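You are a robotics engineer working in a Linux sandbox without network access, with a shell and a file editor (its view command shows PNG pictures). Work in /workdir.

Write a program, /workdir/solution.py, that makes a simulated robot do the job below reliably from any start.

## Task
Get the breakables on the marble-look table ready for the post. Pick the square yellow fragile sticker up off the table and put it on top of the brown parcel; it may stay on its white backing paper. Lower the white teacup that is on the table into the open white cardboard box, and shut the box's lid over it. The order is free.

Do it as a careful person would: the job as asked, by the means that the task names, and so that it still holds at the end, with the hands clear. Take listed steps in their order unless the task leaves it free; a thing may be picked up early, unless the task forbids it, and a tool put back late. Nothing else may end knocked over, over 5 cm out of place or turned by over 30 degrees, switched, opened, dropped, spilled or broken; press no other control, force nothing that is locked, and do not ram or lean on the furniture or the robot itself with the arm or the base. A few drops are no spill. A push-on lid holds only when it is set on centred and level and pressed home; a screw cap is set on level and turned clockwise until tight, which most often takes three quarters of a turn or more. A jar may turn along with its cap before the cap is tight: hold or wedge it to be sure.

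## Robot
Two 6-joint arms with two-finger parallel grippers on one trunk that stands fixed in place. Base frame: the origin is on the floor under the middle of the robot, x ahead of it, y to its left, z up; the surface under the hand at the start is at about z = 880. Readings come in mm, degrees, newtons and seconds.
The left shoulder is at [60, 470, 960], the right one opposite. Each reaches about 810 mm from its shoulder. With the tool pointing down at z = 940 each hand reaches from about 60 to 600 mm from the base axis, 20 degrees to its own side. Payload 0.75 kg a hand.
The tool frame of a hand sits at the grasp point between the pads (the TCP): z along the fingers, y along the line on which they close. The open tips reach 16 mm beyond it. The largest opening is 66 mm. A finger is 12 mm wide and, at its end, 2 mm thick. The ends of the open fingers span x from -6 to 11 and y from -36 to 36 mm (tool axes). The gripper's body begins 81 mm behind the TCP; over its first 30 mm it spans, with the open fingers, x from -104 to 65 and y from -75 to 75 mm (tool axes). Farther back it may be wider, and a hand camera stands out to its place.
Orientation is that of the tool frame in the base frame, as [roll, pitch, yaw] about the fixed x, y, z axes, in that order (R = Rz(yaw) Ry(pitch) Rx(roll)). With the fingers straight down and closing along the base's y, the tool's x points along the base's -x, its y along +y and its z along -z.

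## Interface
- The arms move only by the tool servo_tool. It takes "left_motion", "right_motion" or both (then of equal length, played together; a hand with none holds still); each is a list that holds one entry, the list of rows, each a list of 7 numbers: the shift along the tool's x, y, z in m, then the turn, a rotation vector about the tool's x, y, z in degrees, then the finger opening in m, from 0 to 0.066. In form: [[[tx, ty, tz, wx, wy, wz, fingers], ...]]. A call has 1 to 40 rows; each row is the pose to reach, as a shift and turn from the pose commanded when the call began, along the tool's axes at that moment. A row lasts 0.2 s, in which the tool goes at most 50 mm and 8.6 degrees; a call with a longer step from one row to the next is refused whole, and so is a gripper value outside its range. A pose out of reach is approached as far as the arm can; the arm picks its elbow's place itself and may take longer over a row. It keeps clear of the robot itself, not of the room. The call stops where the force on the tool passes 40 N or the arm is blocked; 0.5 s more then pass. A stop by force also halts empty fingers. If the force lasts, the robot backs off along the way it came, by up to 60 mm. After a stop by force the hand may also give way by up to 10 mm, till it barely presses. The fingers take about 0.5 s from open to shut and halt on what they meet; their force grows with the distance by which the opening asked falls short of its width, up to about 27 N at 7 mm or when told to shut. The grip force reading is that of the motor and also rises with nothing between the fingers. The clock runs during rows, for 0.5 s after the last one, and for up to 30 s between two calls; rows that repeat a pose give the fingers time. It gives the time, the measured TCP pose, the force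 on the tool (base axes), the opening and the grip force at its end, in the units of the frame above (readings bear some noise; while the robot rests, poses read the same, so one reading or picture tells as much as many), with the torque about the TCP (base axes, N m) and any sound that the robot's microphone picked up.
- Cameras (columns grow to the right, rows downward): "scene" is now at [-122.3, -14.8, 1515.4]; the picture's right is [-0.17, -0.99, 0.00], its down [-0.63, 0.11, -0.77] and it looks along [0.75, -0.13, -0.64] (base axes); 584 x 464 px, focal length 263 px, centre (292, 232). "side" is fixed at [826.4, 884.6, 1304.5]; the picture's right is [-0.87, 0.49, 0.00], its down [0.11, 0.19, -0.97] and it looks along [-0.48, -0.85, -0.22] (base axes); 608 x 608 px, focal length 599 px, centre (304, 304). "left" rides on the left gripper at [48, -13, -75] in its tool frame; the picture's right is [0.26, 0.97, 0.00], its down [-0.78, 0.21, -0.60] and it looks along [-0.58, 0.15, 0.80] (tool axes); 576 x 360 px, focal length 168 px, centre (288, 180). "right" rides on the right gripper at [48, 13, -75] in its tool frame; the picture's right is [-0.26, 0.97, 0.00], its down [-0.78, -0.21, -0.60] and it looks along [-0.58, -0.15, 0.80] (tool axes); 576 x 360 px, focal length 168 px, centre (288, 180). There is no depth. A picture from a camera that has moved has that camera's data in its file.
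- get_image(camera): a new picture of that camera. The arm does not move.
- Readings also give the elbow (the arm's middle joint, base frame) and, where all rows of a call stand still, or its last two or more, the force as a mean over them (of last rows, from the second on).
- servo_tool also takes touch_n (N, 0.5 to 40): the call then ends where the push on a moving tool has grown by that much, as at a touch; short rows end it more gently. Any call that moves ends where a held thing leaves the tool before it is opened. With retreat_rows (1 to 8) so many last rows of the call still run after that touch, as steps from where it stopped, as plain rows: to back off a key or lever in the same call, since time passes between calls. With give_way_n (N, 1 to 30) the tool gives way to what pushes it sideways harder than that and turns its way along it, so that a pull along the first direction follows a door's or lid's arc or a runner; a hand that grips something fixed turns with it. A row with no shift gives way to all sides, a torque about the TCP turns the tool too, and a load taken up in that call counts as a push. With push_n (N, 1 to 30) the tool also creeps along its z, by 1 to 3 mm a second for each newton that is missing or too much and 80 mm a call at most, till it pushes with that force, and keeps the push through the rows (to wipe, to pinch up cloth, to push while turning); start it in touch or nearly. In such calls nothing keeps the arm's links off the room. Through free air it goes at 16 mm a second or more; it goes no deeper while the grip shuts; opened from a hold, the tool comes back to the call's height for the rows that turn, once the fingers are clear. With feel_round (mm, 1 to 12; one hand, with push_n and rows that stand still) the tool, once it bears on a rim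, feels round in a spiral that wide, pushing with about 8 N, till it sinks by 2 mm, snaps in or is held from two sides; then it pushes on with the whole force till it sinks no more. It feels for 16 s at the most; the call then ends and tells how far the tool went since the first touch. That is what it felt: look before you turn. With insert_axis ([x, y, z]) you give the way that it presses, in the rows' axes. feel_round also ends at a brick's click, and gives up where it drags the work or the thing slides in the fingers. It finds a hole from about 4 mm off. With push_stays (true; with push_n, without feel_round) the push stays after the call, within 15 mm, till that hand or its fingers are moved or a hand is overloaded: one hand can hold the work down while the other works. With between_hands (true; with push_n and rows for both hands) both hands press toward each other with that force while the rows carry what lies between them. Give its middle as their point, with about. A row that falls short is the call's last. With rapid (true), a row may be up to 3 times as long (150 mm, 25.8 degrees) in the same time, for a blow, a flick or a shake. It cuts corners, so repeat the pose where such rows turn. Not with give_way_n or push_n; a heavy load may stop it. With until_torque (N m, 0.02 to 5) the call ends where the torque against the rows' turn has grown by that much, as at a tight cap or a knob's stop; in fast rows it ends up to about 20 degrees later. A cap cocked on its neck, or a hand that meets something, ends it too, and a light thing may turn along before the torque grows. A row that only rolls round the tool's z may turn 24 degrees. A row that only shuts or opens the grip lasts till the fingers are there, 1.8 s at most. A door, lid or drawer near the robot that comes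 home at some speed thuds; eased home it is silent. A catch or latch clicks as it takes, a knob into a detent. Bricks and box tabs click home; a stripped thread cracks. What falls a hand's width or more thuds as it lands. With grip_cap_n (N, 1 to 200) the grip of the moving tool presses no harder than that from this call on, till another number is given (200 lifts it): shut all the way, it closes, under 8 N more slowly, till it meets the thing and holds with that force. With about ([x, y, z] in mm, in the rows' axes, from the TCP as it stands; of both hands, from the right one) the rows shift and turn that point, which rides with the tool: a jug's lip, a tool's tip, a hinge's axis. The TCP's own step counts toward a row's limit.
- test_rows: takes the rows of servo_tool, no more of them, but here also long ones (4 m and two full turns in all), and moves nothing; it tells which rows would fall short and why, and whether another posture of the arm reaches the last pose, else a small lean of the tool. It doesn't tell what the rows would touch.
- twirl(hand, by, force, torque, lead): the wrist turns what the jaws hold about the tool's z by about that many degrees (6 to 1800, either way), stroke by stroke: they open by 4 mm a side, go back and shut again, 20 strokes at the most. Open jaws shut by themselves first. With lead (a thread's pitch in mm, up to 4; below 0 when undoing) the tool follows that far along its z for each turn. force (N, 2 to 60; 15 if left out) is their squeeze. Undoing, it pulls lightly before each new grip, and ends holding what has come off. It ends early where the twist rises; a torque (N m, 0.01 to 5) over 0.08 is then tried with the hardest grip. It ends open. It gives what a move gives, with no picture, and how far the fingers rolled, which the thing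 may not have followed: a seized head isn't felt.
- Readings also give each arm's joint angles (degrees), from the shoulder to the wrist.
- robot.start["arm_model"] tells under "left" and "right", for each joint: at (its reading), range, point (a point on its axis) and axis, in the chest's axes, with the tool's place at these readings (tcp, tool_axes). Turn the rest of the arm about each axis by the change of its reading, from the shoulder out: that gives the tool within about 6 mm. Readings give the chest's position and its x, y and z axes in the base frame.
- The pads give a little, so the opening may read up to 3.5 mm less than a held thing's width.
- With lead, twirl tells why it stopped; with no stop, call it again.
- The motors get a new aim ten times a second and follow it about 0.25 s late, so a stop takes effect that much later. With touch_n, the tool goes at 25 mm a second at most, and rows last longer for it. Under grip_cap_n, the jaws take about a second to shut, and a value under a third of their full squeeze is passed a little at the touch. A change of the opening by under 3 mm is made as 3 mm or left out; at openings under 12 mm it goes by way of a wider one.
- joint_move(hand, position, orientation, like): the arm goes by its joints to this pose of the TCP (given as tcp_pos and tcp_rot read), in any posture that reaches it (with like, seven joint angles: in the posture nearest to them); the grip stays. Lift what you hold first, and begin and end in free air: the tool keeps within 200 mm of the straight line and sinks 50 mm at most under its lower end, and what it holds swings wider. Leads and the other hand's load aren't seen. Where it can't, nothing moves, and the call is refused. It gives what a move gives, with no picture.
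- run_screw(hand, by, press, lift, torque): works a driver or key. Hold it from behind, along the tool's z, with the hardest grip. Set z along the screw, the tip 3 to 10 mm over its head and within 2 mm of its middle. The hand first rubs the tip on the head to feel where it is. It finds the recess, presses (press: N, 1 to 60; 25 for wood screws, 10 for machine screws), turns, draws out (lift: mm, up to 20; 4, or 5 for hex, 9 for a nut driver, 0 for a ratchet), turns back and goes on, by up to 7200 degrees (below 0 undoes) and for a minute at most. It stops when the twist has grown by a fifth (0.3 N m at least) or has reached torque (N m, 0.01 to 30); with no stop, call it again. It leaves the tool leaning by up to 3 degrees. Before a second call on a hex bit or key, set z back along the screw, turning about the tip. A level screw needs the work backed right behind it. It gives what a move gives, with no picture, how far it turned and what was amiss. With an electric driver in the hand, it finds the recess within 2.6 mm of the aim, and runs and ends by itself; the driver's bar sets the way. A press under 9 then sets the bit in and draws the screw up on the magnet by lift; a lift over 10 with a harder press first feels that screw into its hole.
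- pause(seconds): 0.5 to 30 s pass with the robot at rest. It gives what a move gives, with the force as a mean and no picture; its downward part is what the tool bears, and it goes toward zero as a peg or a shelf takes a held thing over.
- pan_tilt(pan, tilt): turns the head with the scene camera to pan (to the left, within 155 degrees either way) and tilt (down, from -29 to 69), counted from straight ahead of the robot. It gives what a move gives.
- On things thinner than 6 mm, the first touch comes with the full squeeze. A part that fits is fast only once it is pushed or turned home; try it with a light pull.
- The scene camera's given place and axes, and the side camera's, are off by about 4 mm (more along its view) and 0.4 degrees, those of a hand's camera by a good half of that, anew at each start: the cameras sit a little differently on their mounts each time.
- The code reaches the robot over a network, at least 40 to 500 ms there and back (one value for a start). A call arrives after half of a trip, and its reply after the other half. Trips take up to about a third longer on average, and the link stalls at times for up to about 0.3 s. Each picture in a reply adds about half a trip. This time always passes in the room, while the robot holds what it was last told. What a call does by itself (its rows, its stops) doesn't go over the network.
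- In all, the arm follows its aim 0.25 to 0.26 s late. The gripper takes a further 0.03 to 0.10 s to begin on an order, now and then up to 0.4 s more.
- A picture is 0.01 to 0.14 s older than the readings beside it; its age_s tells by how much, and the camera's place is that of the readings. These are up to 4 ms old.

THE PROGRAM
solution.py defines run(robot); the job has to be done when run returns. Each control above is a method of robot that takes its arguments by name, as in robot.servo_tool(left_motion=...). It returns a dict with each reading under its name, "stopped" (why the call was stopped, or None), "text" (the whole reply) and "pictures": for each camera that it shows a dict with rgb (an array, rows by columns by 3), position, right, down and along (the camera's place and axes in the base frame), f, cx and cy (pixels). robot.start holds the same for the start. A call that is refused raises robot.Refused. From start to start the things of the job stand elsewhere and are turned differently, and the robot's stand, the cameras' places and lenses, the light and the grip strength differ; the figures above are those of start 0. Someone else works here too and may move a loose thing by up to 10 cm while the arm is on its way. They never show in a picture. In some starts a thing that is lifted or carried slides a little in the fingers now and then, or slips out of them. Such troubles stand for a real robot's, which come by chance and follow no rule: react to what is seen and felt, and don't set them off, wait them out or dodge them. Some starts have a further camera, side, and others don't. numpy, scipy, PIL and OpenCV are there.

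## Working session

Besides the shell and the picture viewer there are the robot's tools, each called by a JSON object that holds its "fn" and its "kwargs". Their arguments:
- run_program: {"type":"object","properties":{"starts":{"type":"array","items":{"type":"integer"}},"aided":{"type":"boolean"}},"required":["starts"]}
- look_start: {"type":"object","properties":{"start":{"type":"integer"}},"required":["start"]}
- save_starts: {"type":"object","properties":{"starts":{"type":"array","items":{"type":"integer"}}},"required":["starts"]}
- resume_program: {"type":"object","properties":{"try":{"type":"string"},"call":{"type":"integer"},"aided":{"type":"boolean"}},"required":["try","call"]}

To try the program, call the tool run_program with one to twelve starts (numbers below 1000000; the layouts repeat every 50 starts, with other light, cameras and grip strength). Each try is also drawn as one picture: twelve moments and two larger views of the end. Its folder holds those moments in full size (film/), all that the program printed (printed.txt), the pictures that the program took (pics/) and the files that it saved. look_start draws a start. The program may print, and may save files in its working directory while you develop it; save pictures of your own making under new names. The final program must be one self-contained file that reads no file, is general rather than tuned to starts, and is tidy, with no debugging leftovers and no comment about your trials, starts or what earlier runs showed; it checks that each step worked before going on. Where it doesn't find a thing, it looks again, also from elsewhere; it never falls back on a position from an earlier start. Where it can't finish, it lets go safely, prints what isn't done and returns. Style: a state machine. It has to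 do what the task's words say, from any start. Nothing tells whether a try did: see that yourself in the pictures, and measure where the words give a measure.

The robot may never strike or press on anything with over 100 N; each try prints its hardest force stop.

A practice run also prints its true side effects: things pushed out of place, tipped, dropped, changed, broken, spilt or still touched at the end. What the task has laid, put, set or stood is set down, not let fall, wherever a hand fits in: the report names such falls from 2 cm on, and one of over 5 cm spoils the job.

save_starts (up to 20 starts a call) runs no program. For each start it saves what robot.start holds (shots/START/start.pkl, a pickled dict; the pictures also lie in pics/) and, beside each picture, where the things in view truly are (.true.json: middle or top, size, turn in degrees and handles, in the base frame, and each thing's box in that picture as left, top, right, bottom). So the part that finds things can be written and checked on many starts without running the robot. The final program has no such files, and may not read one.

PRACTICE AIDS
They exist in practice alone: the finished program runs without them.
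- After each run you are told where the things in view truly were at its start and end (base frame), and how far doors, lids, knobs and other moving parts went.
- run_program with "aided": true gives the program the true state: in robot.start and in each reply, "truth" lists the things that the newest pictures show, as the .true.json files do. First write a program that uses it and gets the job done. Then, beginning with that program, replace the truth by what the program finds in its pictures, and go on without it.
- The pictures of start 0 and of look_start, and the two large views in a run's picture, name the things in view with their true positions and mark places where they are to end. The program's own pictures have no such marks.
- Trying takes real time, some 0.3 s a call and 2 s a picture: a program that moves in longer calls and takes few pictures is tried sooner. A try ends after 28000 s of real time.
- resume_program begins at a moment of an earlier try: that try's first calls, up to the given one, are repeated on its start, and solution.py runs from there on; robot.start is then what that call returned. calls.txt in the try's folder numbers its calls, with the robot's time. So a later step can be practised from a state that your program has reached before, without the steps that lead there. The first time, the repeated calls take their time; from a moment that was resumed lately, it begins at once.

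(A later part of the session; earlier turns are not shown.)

```bash
cd /workdir && cat src/plan.py
```

```text
# ---------------------------------------------------------------- planning

def best_index(merit, complaint):
    if not len(merit) or not np.isfinite(merit.max()):
        raise Setback(complaint)
    return merit.argmax()


def search(judge, low, high):
    """The numbers between low and high that the judge rates best, bred from the best of a random lot."""
    random, low, high = np.random.default_rng(0), np.array(low, float), np.array(high, float)
    lot = random.uniform(low, high, (6000, len(low)))
    merit = judge(lot)
    for spread in 0.06 * 0.85 ** np.arange(14):
        best = np.argsort(-merit)[:100]
        young = np.clip(random.normal(np.repeat(lot[best], 8, axis=0), spread * (high - low)), low, high)
        lot, merit = np.r_[lot[best], young], np.r_[merit[best], judge(young)]
    return lot[merit.argmax()], merit.max()


def judge_poses(arm, poses, opening, obstacles, **options):
    """Least joint room and least clearance along rows of poses (position, axes), per candidate."""
    room = np.min([arm.solve(*pose)[1] for pose in poses], axis=0)
    gap = np.full(len(room), -np.inf)
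    within = room > 0
    gap[within] = np.min([arm.clearance(arm.solve(position[within], axes[within])[0], opening, obstacles, **options)
                          for position, axes in poses], axis=0) if within.any() else 0
    return room, gap


def plan_look(arm, world, thing, distance, tried):
    """Joint angles from which the hand's camera sees the thing well, and otherwise than from those tried."""
    centre = on_table(thing.place, thing.spots.mean(0) + thing.lift * UP)
    lean, tilt, roll, stretch, aside = combinations(np.arange(-60, 61, 30), np.arange(0, 61, 15), np.arange(-180, 180, 30),
                                                    (1, 1.25, 1.6), (-0.6, 0.6) if world.held else (0,))
    axes = leaning(bearing(centre - arm.shoulder) + lean, tilt, roll)
    sight_line = unit(np.array([-0.2, 0, 1]) + aside[:, None] * [0, 1, 0])
    position = centre - apply(axes, arm.eye + distance * stretch[:, None] * sight_line)
    room, gap = judge_poses(arm, [(position, axes)], 66, world.obstacles())
    q = arm.solve(position, axes)[0]
    merit = np.minimum(gap, 50) + np.minimum(room, 10) - 0.3 * tilt - 30 * stretch - 0.1 * abs(q - arm.joints).max(1)
    for other_position, other_axes in map(arm.pose, tried):
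        spin = np.linalg.norm(to_vector(other_axes.T @ axes), axis=1)
        merit -= 0.4 * np.maximum(90 - spin, 0) + 0.2 * np.maximum(90 - np.linalg.norm(position - other_position, axis=1), 0)
    merit[gap < 15] = -np.inf
    view = View(arm.robot.start["pictures"][arm.side], arm)
    view.cover(*arm.spheres(view.reading + arm.offset, arm.width if world.held else 66))
    view.free = cv2.erode(view.free, np.ones((25, 25)), borderValue=0)
    for i in np.argsort(-merit)[:120]:
        eye = position[i] + axes[i] @ arm.eye
        points = on_table(thing.place, thing.edges(in_frame(thing.place, eye))[:, 0] + thing.lift * UP)
        seen = view.shows(points, q[i] - view.reading - arm.offset)
        for solid in world.obstacles(thing):
            seen &= ~solid.hides(eye, points)
        merit[i] += 1000 + 70 * seen.mean() - 60 * thing.awkward(in_frame(thing.place, eye))
    return q[best_index(merit, "no place to look at the %s from" % thing.name)]


CUP_OPENING, CUP_RELEASE, CUP_HOVER, CUP_CARRY = 30.0, 16.0, 62.0, 120.0
CUP_SPHERES = np.array([(*(radius - size) * heading(angle) + z * UP, size) for angle in range(0, 360, 30)
                        for radius, z, size in ((43, 52, 14), (39, 26, 16))] + [(0, 0, 22, 22), (58, 0, 44, 11), (55, 0, 28, 10)])


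class Grip:
    """A pinch of the cup's wall, at an angle from the handle; its members may hold many candidates."""

    def __init__(self, angle, tilt, roll):
        self.tilt, self.axes = tilt, turn("z", angle) @ turn("y", 3) @ leaning(90, tilt, roll)
        self.position = (CUP_RADIUS - 2.2) * heading(angle) + CUP_HEIGHT * UP + apply(self.axes, 25 * UP - TIP)

    def upright(self, place, height):
        """The tool's pose with the cup upright and its foot at that height over the place."""
        spin = turn("z", place[..., 2])
        return place * [1, 1, 0] + (TABLE + height) * UP + apply(spin, self.position), spin @ self.axes

    def pose(self, arm, place, height):
        """The same, but with the cup leaning on its foot where the reach is short."""
        return arm.leaned(*self.upright(place, height), place * [1, 1, 0] + (TABLE + height) * UP)

    def load(self):
        """Spheres that cover the cup, in the tool's frame."""
        centres = (CUP_SPHERES[:, :3] - self.position[..., None, :]) @ self.axes
        return np.concatenate([centres, 0 * centres[..., :1] + CUP_SPHERES[:, 3:]], -1)


class Descent:
    """A way for the held cup down into the box; its numbers may hold many candidates.

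    They are the grip's angle, tilt and side, the cup's last spot [x, y, yaw] in the box's frame, and
    how far the cup swerves away from the lid while it is high up.
    """

    LOW, HIGH = (60, -36, -1, -30, -14, -90, 0), (300, 36, 1, 30, 10, 270, 45)

    def __init__(self, box, numbers):
        self.box, self.numbers, self.spot, self.swerve = box, numbers, numbers[..., 3:6], numbers[..., 6:]
        self.grip = Grip(numbers[..., 0], numbers[..., 1], 180 * (numbers[..., 2] > 0))

    def place(self, height):
        return self.box.inside(self.spot - np.clip((height - 25) / 60, 0, 1) * self.swerve * [0, 1, 0])

    def pose(self, arm, height):
        return self.grip.pose(arm, self.place(height), WALL + height)

    def merit(self, arm, world):
        """Mostly the least gap. The lid gives way to a touch from the side, so that counts less than one from above."""
        gap, merit, load = 30, -0.04 * self.swerve[:, 0], self.grip.load()
        for height in (0, 20, 40, 55, 70, 85, 100, CUP_CARRY):
            position, axes = self.pose(arm, height)
            lean = np.degrees(np.arccos(np.clip((axes[:, 2] * self.grip.axes[:, 2]).sum(1), -1, 1)))
            room, hand_gap = judge_poses(arm, [(position, axes)], CUP_RELEASE, world.obstacles(world.cup), loaded=False)
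            centres = position[:, None] + load[..., :3] @ np.swapaxes(axes, 1, 2)
            cup_gap = np.min([(solid.distance(centres) - load[..., 3]).min(1) for solid in self.box.obstacles()], axis=0)
            gap = np.minimum(gap, np.minimum(hand_gap + 4 * (height < 70), cup_gap + 3))
            merit += 0.05 * np.minimum(room, 8) + 0.012 * np.minimum(hand_gap, 30)
            merit -= 0.03 * lean + 0.5 * np.maximum(lean - 10 - 0.2 * height, 0)
        return np.where(gap > 0, gap + merit, gap - 100)

    def taking_merit(self, arm, world):
        """How well the grip takes the cup where it stands."""
        poses = [self.grip.upright(world.cup.place, height) for height in (0, CUP_HOVER)]
        room, gap = judge_poses(arm, poses, CUP_OPENING, world.obstacles(world.cup))
        merit = 0.3 * np.minimum(gap, 35) + 0.4 * np.minimum(room, 10) - 0.1 * abs(self.grip.tilt)
        return np.where(gap > 5, merit - 0.008 * abs(arm.solve(*poses[0])[0] - arm.joints).max(1), gap - 100)


def plan_descent(arm, world, taken=None):
    """The best way for the cup into the box, with the grip of `taken` if it is held; None if there is none."""
    def judge(numbers):
        ways = Descent(world.box, numbers)
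        return ways.merit(arm, world) + (0 if taken else ways.taking_merit(arm, world))

    limits = np.array([Descent.LOW, Descent.HIGH], float)
    if taken:
        limits[:, :3] = taken.numbers[:3]
    numbers, merit = search(judge, *limits)
    return Descent(world.box, numbers) if merit > -50 else None


class Stroke:
    """A push on the back of the lid with a fixed turn of the tool; its members may hold many candidates.

    Either both fingers push, all but shut, or one of the open fingers while the other passes under the lid.
    """

    LEAD, BACK_OFF, OVERHANG = 11.0, 55.0, 28.0

    def __init__(self, box, axes, spot, side):
        self.box, self.axes, self.spot, self.side = box, axes, spot, side
        self.opening = 66.0 if side else 4.0
        mirrors = [side] if side else [1, -1]
        self.pushers = np.vstack([FINGER_SPHERES * [1, m, 1, 1] for m in mirrors]) - [*TIP, 0]
        self.tip = TIP + [0, side * self.opening / 2, 0]

    def pick(self, index):
        return Stroke(self.box, self.axes[index], self.spot[index], self.side)

    def standoff(self, angle):
        """How far the tip is off the lid's back when some part of the pushing fingers touches it."""
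        lid_axes = turn("z", self.box.place[2]) @ turn("x", -angle) * [1, -1, 1]
        centres = self.spot[..., None, :] + self.pushers[:, :3] @ np.swapaxes(self.axes, -1, -2) @ lid_axes
        beyond = np.maximum(abs(centres[..., :2] - [0, LID_LENGTH / 2]) - [BOX[0] / 2, LID_LENGTH / 2], 0)
        reach = self.pushers[:, 3] ** 2 - (beyond ** 2).sum(-1)
        return np.where(reach > 0, np.sqrt(abs(reach)) - centres[..., 2], 0).max(-1) + WALL - 1

    def pose(self, angle, back=0.0, touching=None):
        """The tool's pose at that angle of the lid, drawn back along the fingers."""
        spot = self.spot + self.standoff(angle if touching is None else touching)[..., None] * UP
        return on_table(self.box.place, on_lid(angle, spot)) - apply(self.axes, self.tip + back * UP), self.axes

    def clear_of(self, angle, back=0.0):
        return self.pose(angle + self.LEAD, back, angle)


def judge_strokes(arm, world, strokes, start, end):
    """The best of the strokes that turn the lid from start to end, and its merit."""
    box = world.box
    fixed = world.obstacles(box) + [wall.placed(box.place) for wall in box.walls()]
    pushing = [(angle, None) for angle in np.linspace(end, start, int((start - end) / 16) + 2)]
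    stages = pushing[-1:] + pushing[:-1] + [(angle, back) for angle in (start, end) for back in (0, 28, Stroke.BACK_OFF)]
    gap, merit = np.full(len(strokes.axes), 24.0), np.zeros(len(strokes.axes))
    for angle, back in stages:
        q, room = arm.solve(*(strokes.pose(angle) if back is None else strokes.clear_of(angle, back)))
        keep = (room > 3) & (strokes.standoff(angle) < Stroke.OVERHANG)
        strokes, q, room, gap, merit = strokes.pick(keep), q[keep], room[keep], gap[keep], merit[keep]
        if not len(q):
            return None, -np.inf
        centres, radii = arm.spheres(q, strokes.opening)
        idle = ~np.isin(np.arange(len(radii)) // len(FINGER_SPHERES), {0: (0, 1), 1: 0, -1: 1}[strokes.side])
        to_lid = np.min([part.placed(box.place).distance(centres) for part in box.lid_parts(angle)], axis=0) - radii
        to_rest = np.min([solid.distance(centres) for solid in fixed] + [centres[..., 2] - TABLE], axis=0) - radii
        gap = np.minimum(gap, np.minimum(to_lid, to_rest)[:, idle].min(1))
        if back is not None:
            gap = np.minimum(gap, to_lid.min(1) + 6)
        merit += (0.3 * np.minimum(room, 12) - 0.15 * strokes.standoff(angle)) / len(stages)
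        keep = np.argsort(-gap - merit * len(stages))[:1500]
        keep = keep[gap[keep] > 5]
        strokes, gap, merit = strokes.pick(keep), gap[keep], merit[keep]
    if not len(gap):
        return None, -np.inf
    merit += gap - 0.03 * abs(strokes.spot[:, 0]) - 3 * (1 + strokes.axes[:, 2, 2])
    return strokes.pick(merit.argmax()), merit.max()


def plan_stroke(arms, world):
    """An arm (rather the first), its stroke, and the lid's angle after it: 0 if one stroke does that well.

    The stroke that presses the lid home is steep and has the fingers side by side, since a flat tip digs into the card.
    """
    box, options = world.box, []
    middle, rim = [(0, 118, 0), (45, 118, 0), (-45, 118, 0)], [(u, v, 0) for u in (64, -64) for v in (118, 90, 65)]
    for end, sides, spots, fine in ((0, [0], middle, 15), (21, [0], middle, 30), (45, [0, 1, -1], middle + rim, 15),
                                    (70, [0, 1, -1], rim, 15)):
        azimuth, tilt, roll, spot = combinations(np.arange(0, 360, fine), np.arange(10, 71, 12), np.arange(0, 360, fine),
                                                 np.arange(len(spots)))
        axes, spot = leaning(azimuth, tilt, roll), np.array(spots, float)[spot]
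        usable = (abs(axes[:, 2, 1]) < 0.45) & (tilt < 50) | (end > 0)
        for arm, side in itertools.product(arms, sides):
            if end == 0 or end < box.lid - 15:
                stroke, merit = judge_strokes(arm, world, Stroke(box, axes[usable], spot[usable], side), box.lid, end)
                options.append((merit - end / 20 - 3 * arms.index(arm), arm, stroke, end))
        best = max(options, key=lambda option: option[0])
        if best[0] > 18:
            break
    if not best[2]:
        raise Setback("no way to push the lid")
    return best[1:]


class Pinch:
    """A pinch of a raised corner of the sticker, one finger under it; its members may hold many candidates.

    The fingers come in skewed from the diagonal, tilted toward the sheet and banked to the side.
    A bank of LEVELLING times the skew makes the held sheet's side corners hang level.
    """

    OPENING, BITE, RUN_UP, HOVER, CARRY, LEAD = 34.0, 53.0, 36.0, 55.0, 140.0, -35.0
    LANDING, DRAG, PINNING, LEVELLING = -4.0, 12.0, 38.0, 0.65

    def __init__(self, *members):
        self.corner, self.skew, self.roll, self.tilt, self.bank = self.members = np.broadcast_arrays(*members)

    def pick(self, index):
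        return Pinch(*(member[index] for member in self.members))

    def pose(self, place, height, back=0.0, opening=0.0, tilt=None):
        """The tool's pose with the lower fingertip at that height, drawn back from its spot on the sheet."""
        azimuth = place[..., 2] + self.corner + 180 + self.skew
        axes = turn("z", azimuth) @ turn("x", self.bank) @ leaning(0, self.tilt if tilt is None else tilt, self.roll)
        tip = place * [1, 1, 0] + self.BITE * heading(place[..., 2] + self.corner) - back * heading(azimuth)
        to_middle = axes[..., 1] * np.sign(self.roll)[..., None] * opening / 2
        return tip + (TABLE + height) * UP + to_middle - apply(axes, TIP), axes

    def load(self):
        """Spheres that cover the hanging sheet, in the tool's frame."""
        inward = turn("y", self.skew * np.sign(self.roll)) @ UP
        return np.array([(*TIP + along * inward, radius) for along, radius in ((20, 25), (55, 55), (95, 32))])


def plan_laying(arm, world, held, middle, top):
    """How best to lay the held sticker at that place and height: its turned place, the pinch there, and the merit."""
    spin, tilt, bank = combinations(np.arange(0, 360, 15), (45, 35), (0, -10, 10, -20, 20))
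    places, pinches = middle + np.outer(spin, UP), Pinch(held.corner, held.skew, held.roll, tilt, bank)
    steps = [(Pinch.CARRY, Pinch.LEAD), (3, Pinch.LANDING), (3, 0, Pinch.PINNING, 20), (3, 4, Pinch.PINNING, -5), (45, 32, 66, -5)]
    poses = [pinches.pose(places, top + height, *step) for height, *step in steps]
    room, gap = judge_poses(arm, poses, 66, world.obstacles(world.parcel if top else None), loaded=False)
    swing = abs(np.diff([arm.solve(*pose)[0] for pose in poses], axis=0)).max((0, 2))
    merit = 0.3 * np.minimum(gap, 30) + np.minimum(room, 10) - 0.12 * abs(wrap(spin - 45, 90)) - 0.05 * swing
    lopsided = abs(bank - Pinch.LEVELLING * held.skew)
    merit = np.where(gap > 10, merit + 0.2 * tilt - 0.25 * lopsided, -np.inf)
    return places[merit.argmax()], pinches.pick(merit.argmax()), merit.max()


class Slide:
    """A way to slide the sticker to a goal, with the shut fingertips pressed on its middle."""

    def __init__(self, arms, world, goal):
        self.start, self.goal, self.lift = world.sticker.place, goal, world.sticker.lift
        azimuth, tilt, roll = combinations(np.arange(0, 360, 15), (0, 12, 24, 36, 48), (0, 90, 180, 270))
        self.axes, options = leaning(azimuth, tilt, roll), []
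        poses = [self.pose(share, height) for share in (0, 0.5, 1) for height in (0, Pinch.HOVER)]
        for arm in arms:
            room, gap = judge_poses(arm, poses, 0, world.obstacles(world.parcel if self.lift else None))
            merit = 0.4 * np.minimum(gap, 25) + 0.6 * np.minimum(room, 10) - 0.08 * tilt - 2 * (roll % 180 > 0)
            merit = np.where(gap > 10, merit - 0.008 * abs(arm.solve(*poses[0])[0] - arm.joints).max(1), -np.inf)
            options.append((merit.max() - 3 * arms.index(arm), arm, self.axes[merit.argmax()]))
        self.merit, self.arm, self.axes = max(options, key=lambda option: option[0])

    def pose(self, share, height):
        place = self.start + share * (self.goal - self.start)
        axes = turn("z", place[2]) @ self.axes
        return on_table(place, (self.lift + height) * UP) - apply(axes, TIP), axes


def sliding_places(world):
    """Places to which the sticker could be slid over the table, its own among them, and what that costs."""
    start, steps = world.sticker.place, np.arange(-175, 176, 25)
    changes = np.column_stack(combinations(steps, steps, (0, -20, 20, -40, 40)))
    cost = 0.04 * np.hypot(changes[:, 0], changes[:, 1]) + 0.15 * abs(changes[:, 2]) + 7 * changes.any(1)
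    way = (start + np.linspace(0, 1, 6)[:, None, None] * changes) * [1, 1, 0] + (TABLE + 5) * UP
    gap = np.min([solid.distance(way) for solid in world.obstacles(world.sticker)], axis=0)
    usable = (gap >= np.minimum(gap[0], 85)).all(0) & (way[-1, :, 0] >= min(start[0], 340))
    return start + changes[usable], cost[usable]


def plan_pinch(arms, world):
    """An arm, a pinch that can also lay the sticker on the parcel, and the slide that it needs first, if any."""
    places, cost = sliding_places(world)
    kinds = Pinch(*combinations((0, 180), (0, -15, 15, -30, 30), (90, -90)), 45, 0)
    place, kind = combinations(np.arange(len(places)), np.arange(len(kinds.roll)))
    pinches, options = kinds.pick(kind), []
    steps = [(2, 0), (2, Pinch.RUN_UP), (Pinch.HOVER, Pinch.RUN_UP), (70, 0)]
    poses = [pinches.pose(places[place], *step, Pinch.OPENING) for step in steps]
    for arm in arms:
        laying = np.array([plan_laying(arm, world, kinds.pick(i), world.parcel.place, PARCEL[2])[2]
                           for i in range(len(kinds.roll))])
        room, gap = judge_poses(arm, poses, Pinch.OPENING, world.obstacles(), floor=TABLE - 20)
        margin = np.where(cost[place] > 0, 0.25 * np.minimum(gap - 45, 0) + 0.3 * np.minimum(room - 20, 0), 0)
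        merit = 0.6 * np.minimum(gap, 22) + 0.6 * np.minimum(room, 10) - 0.12 * abs(pinches.skew) + margin
        merit = np.where(gap > 12, merit + 0.6 * laying[kind] - cost[place], -np.inf).reshape(len(places), -1)
        options += [(row.max() - arms.index(arm), arm, i, kinds.pick(row.argmax())) for i, row in enumerate(merit)]
    best = -np.inf, None
    for merit, arm, i, pinch in sorted(options, key=lambda option: -option[0])[:200]:
        if merit > best[0]:
            slide = Slide(sorted(arms, key=lambda other: other is not arm), world, places[i]) if cost[i] else None
            merit += min(slide.merit - 10, 0) if slide else 0
            best = max(best, (merit, (arm, pinch, slide)), key=lambda option: option[0])
    if not best[1]:
        raise Setback("no way to pinch the sticker")
    return best[1]
```

```bash
cd /workdir && cat src/job.py
```

```text
# ---------------------------------------------------------------- the job

class Job:
    """The state machine: each state is a method that returns the next state."""

    CUP, LID, STICKER = "the cup in the box", "the lid shut", "the sticker on the parcel"
    MOST_SETBACKS, MOST_STATES = 6, 45

    def __init__(self, robot):
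        self.robot = robot
        self.arms = [Arm(robot, "right"), Arm(robot, "left")]
        self.world = World(robot, self.arms)
        self.arm, self.hold, self.slide, self.spin = self.arms[0], None, None, None
        self.chore, self.done = self.CUP, set()
        self.setbacks, self.states = Counter(), Counter()

    def run(self):
        state = self.survey
        while state and sum(self.setbacks.values()) < 4 * self.MOST_SETBACKS:
            print("state:", state.__name__)
            try:
                self.states[self.chore] += 1
                if self.states[self.chore] % self.MOST_STATES == 0:
                    raise Setback("no progress")
                state = state()
            except (Setback, self.robot.Refused) as trouble:
                print("setback:", trouble)
                self.setbacks[self.chore] += 1
                state = self.recover
        missing = [chore for chore in (self.CUP, self.LID, self.STICKER) if chore not in self.done]
        print("not done: " + ", ".join(missing) if missing else "all done")

    # Steps that several states share.

    def worth_trying(self, chore):
        return chore not in self.done and self.setbacks[chore] < self.MOST_SETBACKS and self.states[chore] < self.MOST_STATES

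    def by_preference(self):
        return sorted(self.arms, key=lambda arm: arm is not self.arm)

    def park(self, arm):
        goal = arm.solve(arm.shoulder + [220, 0, 240], leaning(0, 0, 0))[0]
        if abs(goal - arm.joints).max() > 8:
            arm.travel(goal, self.world.obstacles(), 66)

    def use(self, arm):
        """Work on with this arm. True if that is a change."""
        changed = arm is not self.arm
        if changed:
            self.park(self.arm)
            self.arm = arm
        return changed

    def go(self, pose, opening=None):
        self.arm.travel(self.arm.solve(*pose)[0], self.world.obstacles(), opening)

    def require(self, *things):
        """Look round with the head, then from above with each hand, until these things have a place."""
        world = self.world
        for pan, tilt in ((30, 45), (-30, 45), (0, 55), (0, 40)):
            if any(thing.lost for thing in things):
                self.robot.pan_tilt(pan=pan, tilt=tilt)
                world.survey()
        for arm, azimuth in itertools.product(self.arms, (15, 50)):
            if any(thing.lost for thing in things):
                self.use(arm)
                inward = -np.sign(arm.shoulder[1]) * azimuth
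                self.go((arm.shoulder + 400 * heading(inward) + 270 * UP, leaning(inward, 40, 160)), 66)
                world.survey(arm)
        for thing in things:
            if thing.lost:
                raise Setback("the %s is nowhere to be seen" % thing.name)

    def looks(self, thing, distance, count=3):
        """Sightings of the thing by the hand's camera, each from another place."""
        tried = []
        for _ in range(count):
            tried.append(plan_look(self.arm, self.world, thing, distance, tried))
            self.arm.travel(tried[-1], self.world.obstacles(), None if self.world.held else 66)
            sighting = self.world.inspect(self.arm, thing, gauging=True)
            self.world.survey(without=sighting and thing)
            if sighting:
                yield sighting
        thing.lost, thing.sought_in_vain = True, thing.place
        raise Setback("the %s is not seen well enough" % thing.name)

    def stayed(self, thing):
        """Look once more, with the hand and the head. False if the thing is not seen or anything has been moved."""
        world = self.world
        expected = {each: each.place for each in world.things if not each.lost}
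        seen = world.inspect(self.arm, thing)
        seen = thing in world.survey(without=thing if seen and not world.held else None) or seen
        return seen and all(apart(each, place, each.place) < 35 for each, place in expected.items())

    def take_up(self, thing, spheres, widest):
        self.arm.grip(0)
        if not 0.6 < self.arm.width < widest:
            raise Setback("the fingers missed the %s" % thing.name)
        self.world.held, self.arm.load = thing, spheres

    def let_go(self, place, lift=0.0):
        thing, self.world.held, self.arm.load = self.world.held, None, np.zeros((0, 4))
        thing.lift = lift
        self.world.put(thing, place)

    # Choosing what to do, and recovering.

    def survey(self):
        for arm in self.by_preference():
            self.park(arm)
        self.world.survey()
        return self.choose

    def choose(self):
        for self.chore, state in ((self.CUP, self.find_box), (self.LID, self.check_lid), (self.STICKER, self.find_parcel)):
            if self.worth_trying(self.chore) and (self.chore != self.LID or self.CUP in self.done):
                return state
        self.park(self.arm)
        return None

    def recover(self):
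        """Get clear of whatever the hand is at, then try again with what it holds, or else look afresh."""
        arm, world = self.arm, self.world
        arm.relax()
        if world.held and arm.width < 0.6:
            print("the %s has slipped out of the fingers" % world.held.name)
            thing = world.held
            self.let_go(np.r_[arm.pose()[0][:2], thing.place[2]])
            thing.lost = True
        if not world.held:
            arm.grip(max(arm.opening, CUP_RELEASE))
        arm.withdraw(world.obstacles())
        if not world.held:
            world.forget_offset(arm)
            return self.survey
        if not self.worth_trying(self.chore):
            return self.put_back
        return self.refind_box if world.held is world.cup else self.refind_parcel

    def put_back(self):
        """Set the held thing down where it was taken."""
        thing = self.world.held
        if thing is self.world.cup:
            self.go(self.hold.grip.pose(self.arm, thing.place, CUP_HOVER))
            self.set_cup_down(lambda height: self.hold.grip.pose(self.arm, thing.place, height), thing.place)
        else:
            place, pinch, _ = plan_laying(self.arm, self.world, self.hold, thing.place, 0)
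            self.go(pinch.pose(place, Pinch.CARRY, Pinch.LEAD))
            self.lay_down(pinch, place, 0)
        return self.survey

    # The cup.

    def find_box(self):
        self.require(self.world.box, self.world.cup)
        self.use(self.arms[0])
        next(self.looks(self.world.box, 230))
        return self.check_cup if self.world.boxed(self.world.cup.place) else self.find_handle

    def find_handle(self):
        yaws, votes = np.arange(0, 360, 2), 0
        for sighting in self.looks(self.world.cup, 190, 5):
            votes += self.world.handle_votes(sighting, yaws)
            yaw = yaws[votes.argmax()]
            if votes.max() > votes[abs(wrap(yaws - yaw)) > 20].max() + 0.22:
                self.world.cup.place[2] = yaw
                return self.take_cup

    def take_cup(self):
        arm, cup = self.arm, self.world.cup
        self.hold = plan_descent(arm, self.world)
        if not self.hold:
            raise Setback("no grip brings the cup into the box")
        grip = self.hold.grip
        print("descent", self.hold.numbers)  # dev
        self.go(grip.pose(arm, cup.place, CUP_HOVER), CUP_OPENING)
        for height in (38, 32):
            if not self.stayed(cup):
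                return self.find_handle
            arm.move(*grip.pose(arm, cup.place, height), tolerance=5)
        if arm.sink(lambda height: grip.pose(arm, cup.place, height), 0) > 7:
            raise Setback("the fingers did not get over the cup's wall")
        self.take_up(cup, grip.load(), 8)
        arm.move(*grip.pose(arm, cup.place, 30), tolerance=10, step=5)
        spy(True)  # dev
        return self.carry_cup

    def carry_cup(self):
        self.go(self.hold.pose(self.arm, CUP_CARRY))
        return self.lower_cup if self.stayed(self.world.box) else self.refind_box

    def refind_box(self):
        next(self.looks(self.world.box, 250))
        descent = plan_descent(self.arm, self.world, self.hold)
        if not descent:
            return self.put_back
        self.hold = descent
        self.go(descent.pose(self.arm, CUP_CARRY))
        return self.lower_cup

    def lower_cup(self):
        self.world.box.touched = True
        self.arm.move(*self.hold.pose(self.arm, CUP_CARRY - 8), tolerance=5)
        spy(True)  # dev
        self.set_cup_down(lambda height: self.hold.pose(self.arm, height), self.hold.place(0))
        return self.check_cup

    def set_cup_down(self, pose_at, place):
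        arm = self.arm
        height = arm.sink(pose_at, 3)
        print("set down at", height)  # dev
        spy(True)  # dev
        if height > 30:
            raise Setback("the cup met something on its way down")
        arm.relax()
        arm.grip(CUP_RELEASE)
        spy(True)  # dev
        self.let_go(place)
        arm.follow([arm.solve(*pose_at(height))[0] for height in np.arange(10, CUP_CARRY, 8)])

    def check_cup(self):
        for sighting in self.looks(self.world.box, 230):
            cup = self.world.sight(sighting.view, self.world.cup)
            if cup:
                self.world.absorb(cup)
                if not self.world.boxed(cup.place):
                    raise Setback("the cup is not in the box")
                self.done.add(self.CUP)
                self.chore = self.LID
                return self.push_lid

    # The lid.

    def push_lid(self):
        box = self.world.box
        arm, stroke, end = plan_stroke(self.by_preference(), self.world)
        print("stroke", arm.side, stroke.side, stroke.spot, stroke.axes[:, 2], box.lid, end)  # dev
        if self.use(arm):
            return self.check_lid
        start = box.lid
        self.go(stroke.clear_of(start, Stroke.BACK_OFF), stroke.opening)
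        if not self.stayed(box):
            return self.check_lid
        box.touched = True
        arm.move(*stroke.clear_of(start, 25), tolerance=4)
        arm.move(*stroke.clear_of(start), tolerance=6)
        spy(True)  # dev
        angles = np.arange(start, max(end, 10) - 1, -3.0)
        if len(angles) and arm.follow([arm.solve(*stroke.pose(angle))[0] for angle in angles], free=False):
            raise Setback("the lid does not give way")
        box.lid = end
        spy(True)  # dev
        if end == 0:
            shut, axes = stroke.pose(0)
            arm.sink(lambda height: (shut + height * UP, axes), -8, slack=5, stride=4)
        for back in (0, Stroke.BACK_OFF):
            arm.move(*stroke.clear_of(end, back), tolerance=10)
        spy(True)  # dev
        return self.check_lid

    def check_lid(self):
        self.require(self.world.box)
        next(self.looks(self.world.box, 230))
        print("lid gauged", self.world.box.lid)  # dev
        if self.world.box.lid > 4:
            return self.push_lid
        self.done.add(self.LID)
        return self.survey

    # The sticker.

    def find_parcel(self):
        world = self.world
        self.require(world.parcel, world.sticker)
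        if world.sticker.lift:
            return self.check_sticker
        arm, _, slide = plan_pinch(self.arms[::-1], world)
        self.use(slide.arm if slide else arm)
        next(self.looks(world.parcel, 230))
        return self.find_sticker

    def find_sticker(self):
        next(self.looks(self.world.sticker, 190))
        arm, self.hold, self.slide = plan_pinch(self.by_preference(), self.world)
        print("pinch", arm.side, self.hold.members, self.slide and (self.slide.arm.side, self.slide.goal - self.slide.start, self.slide.axes[:, 2]))  # dev
        if self.use(self.slide.arm if self.slide else arm):
            return self.find_sticker
        return self.slide_sticker if self.slide else self.take_sticker

    def slide_sticker(self):
        arm, sticker, slide = self.arm, self.world.sticker, self.slide
        again = self.check_sticker if sticker.lift else self.find_sticker
        self.go(slide.pose(0, Pinch.HOVER), 0)
        if not self.stayed(sticker):
            return again
        slide.start = sticker.place
        arm.move(*slide.pose(0, 15), tolerance=4)
        touch = arm.sink(lambda height: slide.pose(0, height), -15, slack=7, stride=6)
        print("touch", touch)  # dev
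        spy(True)  # dev
        shares = np.linspace(0, 1, int(apart(sticker, slide.start, slide.goal) / 6) + 2)
        if touch > 10 or arm.follow([arm.solve(*slide.pose(share, touch - 6))[0] for share in shares], free=False):
            raise Setback("the sticker does not slide")
        spy(True)  # dev
        self.world.put(sticker, slide.goal, 15)
        arm.move(arm.pose()[0] + 40 * UP, tolerance=20)
        return again

    def take_sticker(self):
        arm, sticker, pinch = self.arm, self.world.sticker, self.hold

        def before_corner(height):
            return pinch.pose(sticker.place, height, Pinch.RUN_UP, Pinch.OPENING)

        self.go(before_corner(Pinch.HOVER), Pinch.OPENING)
        for height in (25, 14):
            if not self.stayed(sticker):
                return self.find_sticker
            arm.move(*before_corner(height), tolerance=4)
        touch = arm.sink(before_corner, -15, slack=7, stride=6)
        print("touch", touch)  # dev
        if touch > 10:
            raise Setback("the finger did not get down to the table")
        for back in (Pinch.RUN_UP - 9, 0):
            arm.move(*pinch.pose(sticker.place, touch + 1, back, Pinch.OPENING), step=4, tolerance=3)
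        spy()  # dev
        closing = [pinch.pose(sticker.place, touch + 2, 0, opening) for opening in np.linspace(Pinch.OPENING, 0, 6)[1:]]
        arm.follow([arm.solve(*pose)[0] for pose in closing], 0)
        self.take_up(sticker, pinch.load(), 5)
        spy()  # dev
        if arm.follow(arm.between(arm.joints, arm.shifted(arm.joints, 130 * UP), 12)):
            raise Setback("the sticker did not come up")
        spy()  # dev
        return self.carry_sticker

    def carry_sticker(self):
        parcel = self.world.parcel
        if not self.hover_over_parcel():
            return self.put_back
        return self.lay_sticker if self.stayed(parcel) else self.refind_parcel

    def refind_parcel(self):
        next(self.looks(self.world.parcel, 280))
        return self.lay_sticker if self.hover_over_parcel() else self.put_back

    def hover_over_parcel(self):
        """Hold the sticker over the parcel, ready to be laid. False if there is no way to lay it."""
        place, self.hold, merit = plan_laying(self.arm, self.world, self.hold, self.world.parcel.place, PARCEL[2])
        self.spin = place - self.world.parcel.place
        print("laying", place, self.hold.members, merit)  # dev
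        if np.isfinite(merit):
            self.go(self.hold.pose(place, PARCEL[2] + Pinch.CARRY, Pinch.LEAD))
        return np.isfinite(merit)

    def lay_sticker(self):
        spy(True)  # dev
        self.lay_down(self.hold, self.world.parcel.place + self.spin, PARCEL[2])
        return self.check_sticker

    def lay_down(self, pinch, place, top):
        """Unroll the sheet from its far end, pin it with the upper finger and peel the lower one off its glue."""
        arm = self.arm

        def trace(steps, opening=None, **options):
            poses = [pinch.pose(place, top + height, *rest) for height, *rest in steps]
            if arm.follow([arm.solve(*pose)[0] for pose in poses], opening, **options) and self.world.held:
                raise Setback("the sticker did not get down")

        landing, pinning = Pinch.LANDING, np.array([Pinch.LANDING + Pinch.DRAG, Pinch.PINNING, -5])
        peeled = pinning + (66 - Pinch.PINNING) * np.array([1, 1, 0])
        trace([(height, landing + (Pinch.LEAD - landing) * min(height / 100, 1) ** 2) for height in np.arange(Pinch.CARRY, 10, -8)])
        spy()  # dev
        touch = arm.sink(lambda height: pinch.pose(place, top + height, landing), -15, slack=7, stride=6)
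        print("touch", touch)  # dev
        if touch > 15:
            raise Setback("the sticker did not get down")
        self.let_go(place, top)
        trace([(touch + 3, landing, opening) for opening in np.linspace(0, Pinch.PINNING, 5)], Pinch.PINNING)
        spy()  # dev
        trace([(touch + 5, *step) for step in np.linspace((landing, Pinch.PINNING, pinch.tilt), pinning, 14)])
        spy()  # dev
        touch = arm.sink(lambda height: pinch.pose(place, top + height, *pinning), -12, slack=7, stride=4)
        print("touch", touch)  # dev
        trace([(touch - 4, *step) for step in np.linspace(pinning, peeled, 8)[1:]], 66, hold=2, free=False)
        spy()  # dev
        trace([(height, *peeled) for height in range(8, 55, 8)])
        spy()  # dev

    def check_sticker(self):
        """See that it lies on the parcel, and slide it toward the middle once if it is well off that."""
        sticker, parcel = self.world.sticker, self.world.parcel
        next(self.looks(sticker, 190))
        if np.hypot(*(sticker.place - parcel.place)[:2]) > 20 and not (self.slide and self.slide.lift):
            self.slide = Slide([self.arm], self.world, np.r_[parcel.place[:2], sticker.place[2]])
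            if np.isfinite(self.slide.merit):
                return self.slide_sticker
        if not self.world.on_parcel(sticker.place):
            raise Setback("the sticker is not on the parcel")
        self.done.add(self.STICKER)
        return self.choose


def run(robot):
    Job(robot).run()
```

```bash
cd /workdir && ls runs | tail -30 && cat t34.py && ls runs/035_start312 runs/035_start312/film && cat src/dev.py src/only_sticker.py src/spy_on.py
```

```text
032_start312
032_start314
032_start315
032_start316
032_start320
032_start322
033_start304
033_start323
033_start324
033_start326
033_start329
033_start331
033_start333
033_start335
033_start336
033_start337
033_start338
033_start339
034_start135
034_start312
034_start322
034_start335
035_start108
035_start312
035_start322
035_start335
035_start402
035_start416
035_start417
035_start431
# sticker corner heights through the laying (needs spy_on)
import glob,re,sys,os
for f in sorted(glob.glob(f'runs/{sys.argv[1]}_*')):
    L=open(f+'/log.txt').read().split('\n')
    i=max([k for k,l in enumerate(L) if l.startswith('laying')],default=None)
    if i is None: print(f,'none'); continue
    m=re.findall(r'array\((-?\d+)\)',L[i])
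    z=[' '.join(str(int(c[2])-974) for c in eval(re.search(r'o=(\[\[.*?\]\])',l).group(1))) for l in L[i:] if 'TRUTH' in l and 'o=[[' in l]
    print(f.split('start')[1],','.join(m[1:]),' | '.join(z))
runs/035_start312:
calls.txt
film
film.png
log.txt
pics
printed.txt
solution.py

runs/035_start312/film:
00_0s.png
01_12s.png
02_12s.png
03_22s.png
04_23s.png
05_31s.png
06_37s.png
07_47s.png
08_53s.png
09_66s.png
10_72s.png
11_76s.png

# ---- dev helpers
import builtins, pickle, time
np.set_printoptions(precision=1, suppress=True, linewidth=200)
_log=[]; _D={}
def print(*a):
    if not _log: _log.append(open('log.txt','w'))
    builtins.print(*a,file=_log[0],flush=True)
    if str(a[0]).startswith(('setback','not done','all done')): builtins.print(*a)
_cmd=Arm.command
def _command(self,aims,openings,*a,**o):
    if a: print('  RESUME',a,self.pose()[0],self.reading[2].round(),[l for l in self.text.split('\n') if 'stopped in' in l])
    s=_cmd(self,aims,openings,*a,**o); L=self.text.split('\n')
    print(f"  [{self.side[0]} {L[0]}] n={len(aims)} p={self.pose()[0]} c={self.pose(self.aim+self.offset)[0]-self.pose()[0]} q={self.joints.round()} F={self.force} w={self.width}",o or '',[l[:150] for l in L if not l.startswith(('t:','left_','right_','chest','head','left joints','right joints'))] or '')
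    return s
Arm.command=_command
def simple(T):
    T={t['name']:t for t in T}; o={}
    if 'fragile sticker' in T:
        st=T['fragile sticker']; c=np.array(st['own_corners']); v=c[1]-c[3]
        o['sticker']=np.array([*st['centre'][:2],np.degrees(np.arctan2(v[1],v[0]))])
    if 'small parcel' in T: p=T['small parcel']; o['parcel']=np.array([*p['centre'][:2],p['yaw']])
    if 'teacup' in T:
        c=T['teacup']; a=np.radians(c['yaw']); o['cup']=np.array([c['centre'][0]-13*np.cos(a),c['centre'][1]-13*np.sin(a),c['yaw']])
    if 'white mailer box lid' in T:
        l=T['white mailer box lid']; ax=l['axis']; yaw=np.degrees(np.arctan2(-ax[1],-ax[0]))
        a=np.radians(yaw); o['box']=np.array([l['pivot'][0]+65*np.sin(a),l['pivot'][1]-65*np.cos(a),yaw])
    if 'roll of warning tape' in T: o['tape']=np.array([*T['roll of warning tape']['centre'][:2],0])
    return o
def brief(d):
    T={t['name']:t for t in d.get('truth',[])}; o=[]
    for n in ('fragile sticker','small parcel') if _D['job'].chore==Job.STICKER else ('teacup','mailer box'):
        if n in T: o.append(' '.join(f"{k[0]}={T[n][k]}".replace('.0','').replace(', ',',') for k in('centre','own_corners','yaw','tilt') if k in T[n])+' |')
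    if 'white mailer box lid' in T: o.append(f"lid {T['white mailer box lid']['now']}")
    if o: print('   TRUTH',*o)
def spy(light=False):
    r=_D['robot']
    if 'truth' not in r.start: return
    if light or _D.get('spy'): brief(r.get_image(camera='side' if 'side' in r.start['pictures'] else 'scene'))
_ji=Job.__init__
def _jinit(self,robot):
    _D['robot']=robot; _D['job']=self; g=robot.get_image
    def gi(**k):
        d=g(**k); _D['truth']=simple(d.get('truth',[])); _D['last']=d; return d
    try: robot.get_image=gi
    except Exception as e: print('no wrap',e)
    _ji(self,robot); print('eyes',[a.eye-a.stated_eye for a in self.arms])
Job.__init__=_jinit
_si=World.sight
def _sight(self,view,thing,*a,**k):
    t0=time.process_time(); s=_si(self,view,thing,*a,**k); T=_D.get('truth',{}).get(thing.name)
    if s is None: print('   sight',view.holder.side if view.holder else 'scene',thing.name,'NONE',T)
    else: print('   sight',view.holder.side if view.holder else 'scene',thing.name+'*'*s.moved,s.place,'score %.2f share %.2f'%(s.score,s.share),'err',None if T is None else np.r_[(s.place-T)[:2],wrap(s.place[2]-T[2],thing.period)],'chg',s.change,'%.1fs'%(time.process_time()-t0))
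    return s
World.sight=_sight
_gl=World.gauge_lid
def _glid(self,view):
    World.sight=_si
    try: _gl(self,view)
    finally: World.sight=_sight
World.gauge_lid=_glid

_D['watch']=('fragile sticker','small parcel')
_ji2=Job.__init__
def _jinit2(self,robot):
    _ji2(self,robot); self.done|={self.CUP,self.LID}
Job.__init__=_jinit2
Job.MOST_SETBACKS=2; Job.MOST_STATES=18
_D['spy']=True
```

```bash
cd /workdir && python3 t34.py 035 2>&1 | cut -c1-220 | head -100
```

```text
108 -30,-90,45,-20 119 159 116 89 | 4 25 8 21 | 8 22 6 21 | 5 25 4 12 | 6 17 6 15 | 5 20 5 12
312 30,90,45,20 92 143 109 73 | -1 16 14 0 | 0 34 23 1 | 1 22 17 1 | 1 14 8 1 | 0 33 23 1
322 -30,-90,35,-20 107 150 99 69 | 4 27 6 16 | 11 16 12 31 | 7 14 8 19 | 7 14 8 17 | 14 14 10 34
335 15,-90,45,20 130 157 102 89 | 10 29 6 10 | 10 25 4 9 | 6 29 6 14 | 6 21 5 12 | 8 19 6 12
402 30,-90,45,20 109 160 119 82 | 4 32 4 11 | 4 22 4 13 | 6 20 5 12 | 4 14 7 18 | 6 20 5 12
416 -15,-90,35,-20 92 155 116 66 | 7 26 5 21 | 7 27 4 10 | 5 35 5 9 | 5 24 5 13 | 5 25 5 13 | 7 25 5 11 | 6 25 5 11
417 -15,90,45,-10 112 154 117 88 | 4 28 4 13 | 5 25 5 14 | 10 32 0 20 | 6 22 0 16 | 17 21 0 24
431 -30,90,45,-20 107 147 102 75 | 5 21 8 26 | 5 21 6 16 | 7 26 1 19 | 7 15 1 18 | 18 21 1 17
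```

View /workdir/runs/035_start312/film.png

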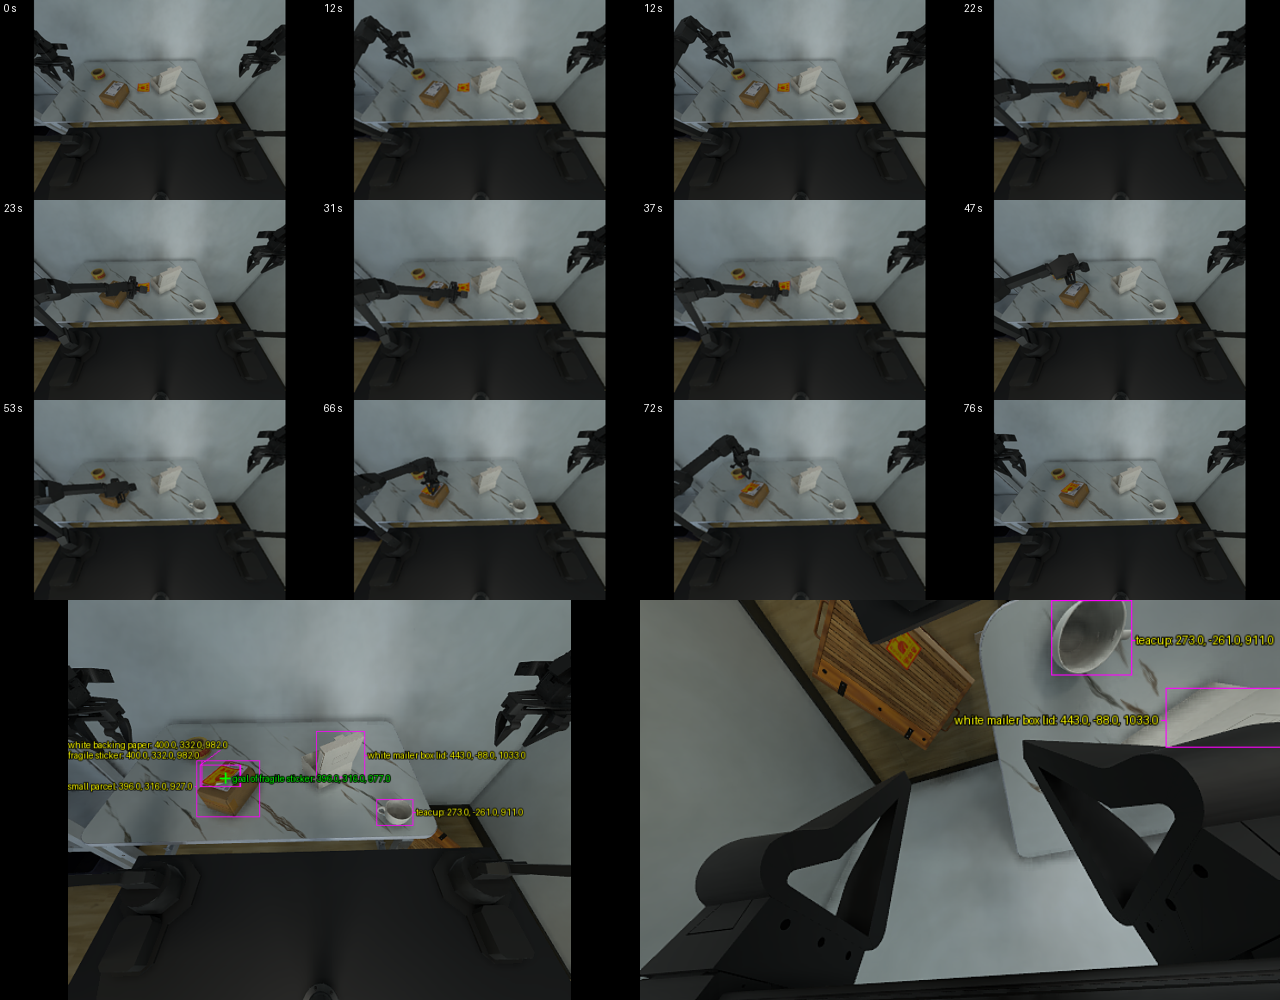

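```bash
cd /workdir && ls runs/035_start312/pics | tr '\n' ' '; echo; cat crop.py; tail -20 runs/035_start312/log.txt | cut -c1-260
```

```text
000_left.json 000_left.png 000_right.json 000_right.png 000_scene.json 000_scene.png 000_side.json 000_side.png 003_scene.json 003_scene.png 006_left.json 006_left.png 007_scene.json 007_scene.png 009_left.json 009_left.png 010_scene.json 010_scene.png 013_left.json 013_left.png 014_scene.json 014_scene.png 017_left.json 017_left.png 018_scene.json 018_scene.png 027_side.json 027_side.png 031_side.json 031_side.png 033_side.json 033_side.png 036_left.json 036_left.png 037_scene.json 037_scene.png 038_side.json 038_side.png 040_side.json 040_side.png 046_side.json 046_side.png 049_side.json 049_side.png 056_side.json 056_side.png 058_side.json 058_side.png 061_left.json 061_left.png 062_scene.json 062_scene.png 
import sys,glob,cv2,numpy as np,json
# crop.py run x y z half w names...
run=glob.glob(f'/workdir/runs/{sys.argv[1]}')[0]; A=list(map(float,sys.argv[2:6])); w=int(sys.argv[6]); ims=[]
for n in sys.argv[7:]:
    f=glob.glob(f'{run}/pics/{n}*.png')[0]; im=cv2.imread(f); im=(255*(im/im.max())**0.65).astype(np.uint8)
    d=json.load(open(f[:-4]+'.json')); v=np.array(A[:3])-d['position']; z=v@d['along']; cx=d['cx']+d['f']*(v@d['right'])/z; cy=d['cy']+d['f']*(v@d['down'])/z; k=w/(2*A[3]*d['f']/z)
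    im=cv2.warpAffine(im,np.array([[k,0,w/2-k*cx],[0,k,w*.4-k*cy]]),(w,int(w*.8)),flags=cv2.INTER_CUBIC); cv2.putText(im,n,(4,14),0,.5,(0,255,255)); ims.append(im)
n=max(1400//w,1); ims+=[0*ims[0]]*(-len(ims)%n if len(ims)>n else 0)
cv2.imwrite('/workdir/tmp.png',np.vstack([np.hstack(ims[i:i+n]) for i in range(0,len(ims),n)]))
  [l t: 62.3] n=3 p=[351.3 309.3 991.6] c=[-0.9 -0.  -4.3] q=[-30.  21.  82.   2.  98.  19.] F=[ 1.  -1.1  7.5] w=38.1  
  [l t: 63.5] n=3 p=[351.7 309.6 990.3] c=[-0.9  0.5 -7. ] q=[-30.  21.  82.   2.  98.  19.] F=[ 6.5 -4.3 16.6] w=37.7  
  [l t: 64.7] n=3 p=[352.  309.8 990. ] c=[ -1.2   0.3 -10.6] q=[-30.  21.  82.   2.  97.  19.] F=[ 5.3 -5.9 25.4] w=37.6  
  [l t: 65.9] n=3 p=[351.9 310.1 989.9] c=[ -1.2   0.1 -14.5] q=[-30.  21.  82.   2.  97.  19.] F=[ 7.  -6.5 30.5] w=37.4  
touch 3.30017032031742
  [l t: 68.3] n=9 p=[343.1 303.  991.7] c=[-4.5 -2.2 -1.9] q=[-31.  20.  84.   1.  96.  16.] F=[16.3 -7.4 13.6] w=66.0  
   TRUTH c=[399,331,976] o=[[380,399,975],[338,316,988],[418,264,982],[467,350,975]] | c=[396,316,927] y=-111 t=0 | lid 105.0
  [l t: 70.3] n=6 p=[ 340.5  300.9 1030.7] c=[-0.4 -0.9 12.1] q=[-32.  19.  77.   1. 105.  17.] F=[ 1.   0.5 -8. ] w=66.0  
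   TRUTH c=[400,332,982] o=[[380,399,974],[342,321,1007],[420,266,997],[467,350,975]] | c=[396,316,927] y=-111 t=0 | lid 105.0
state: check_sticker
  [l t: 72.4] n=5 p=[ 407.3  316.7 1091.3] c=[-0.8 -0.7 13.4] q=[-24.  15.  68.   0.  97.  31.] F=[ 2.3 -2.  -6.2] w=66.0  
   sight left sticker [393.1 328.  200.7] score 0.71 share 1.00 err [-6.9 -4.   7.8] chg [-0.7  0.2  0.2  0.1 -0.   0. ] 0.3s
   sight left parcel [388.7 315.2  69.5] score 0.74 share 0.80 err [-7.3 -0.8  0.5] chg [-0.  -0.6  0.4 -0.7  0.1 -0.3] 0.0s
   sight scene parcel [400.1 314.5  69.3] score 0.73 share 0.98 err [ 4.1 -1.5  0.3] chg 0 0.0s
   sight scene box [517.6 -45.9 121.6] score 0.82 share 1.00 err [ 4.  -1.5  0.4] chg 0 0.0s
   sight scene tape [667.6 537.7  -0. ] score 0.81 share 0.36 err [ 2.6 -2.3 -0. ] chg 0 0.0s
   sight scene cup [ 276.7 -272.7   -0. ] score 0.80 share 1.00 err [ 7.1  0.8 -0. ] chg 0 0.0s
state: choose
  [l t: 76.2] n=12 p=[ 277.2  467.9 1200.6] c=[-3.9  1.1  2.8] q=[ -0. -10.  72.  -0. 117.  -0.] F=[10.6 -0.6 10.2] w=66.0  
all done
```

```bash
cd /workdir && python3 crop.py 035_start312 400 330 985 110 460 038_side 040_side 046_side 049_side 056_side 058_side 061_left 062_scene
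```

```text
(no output)
```

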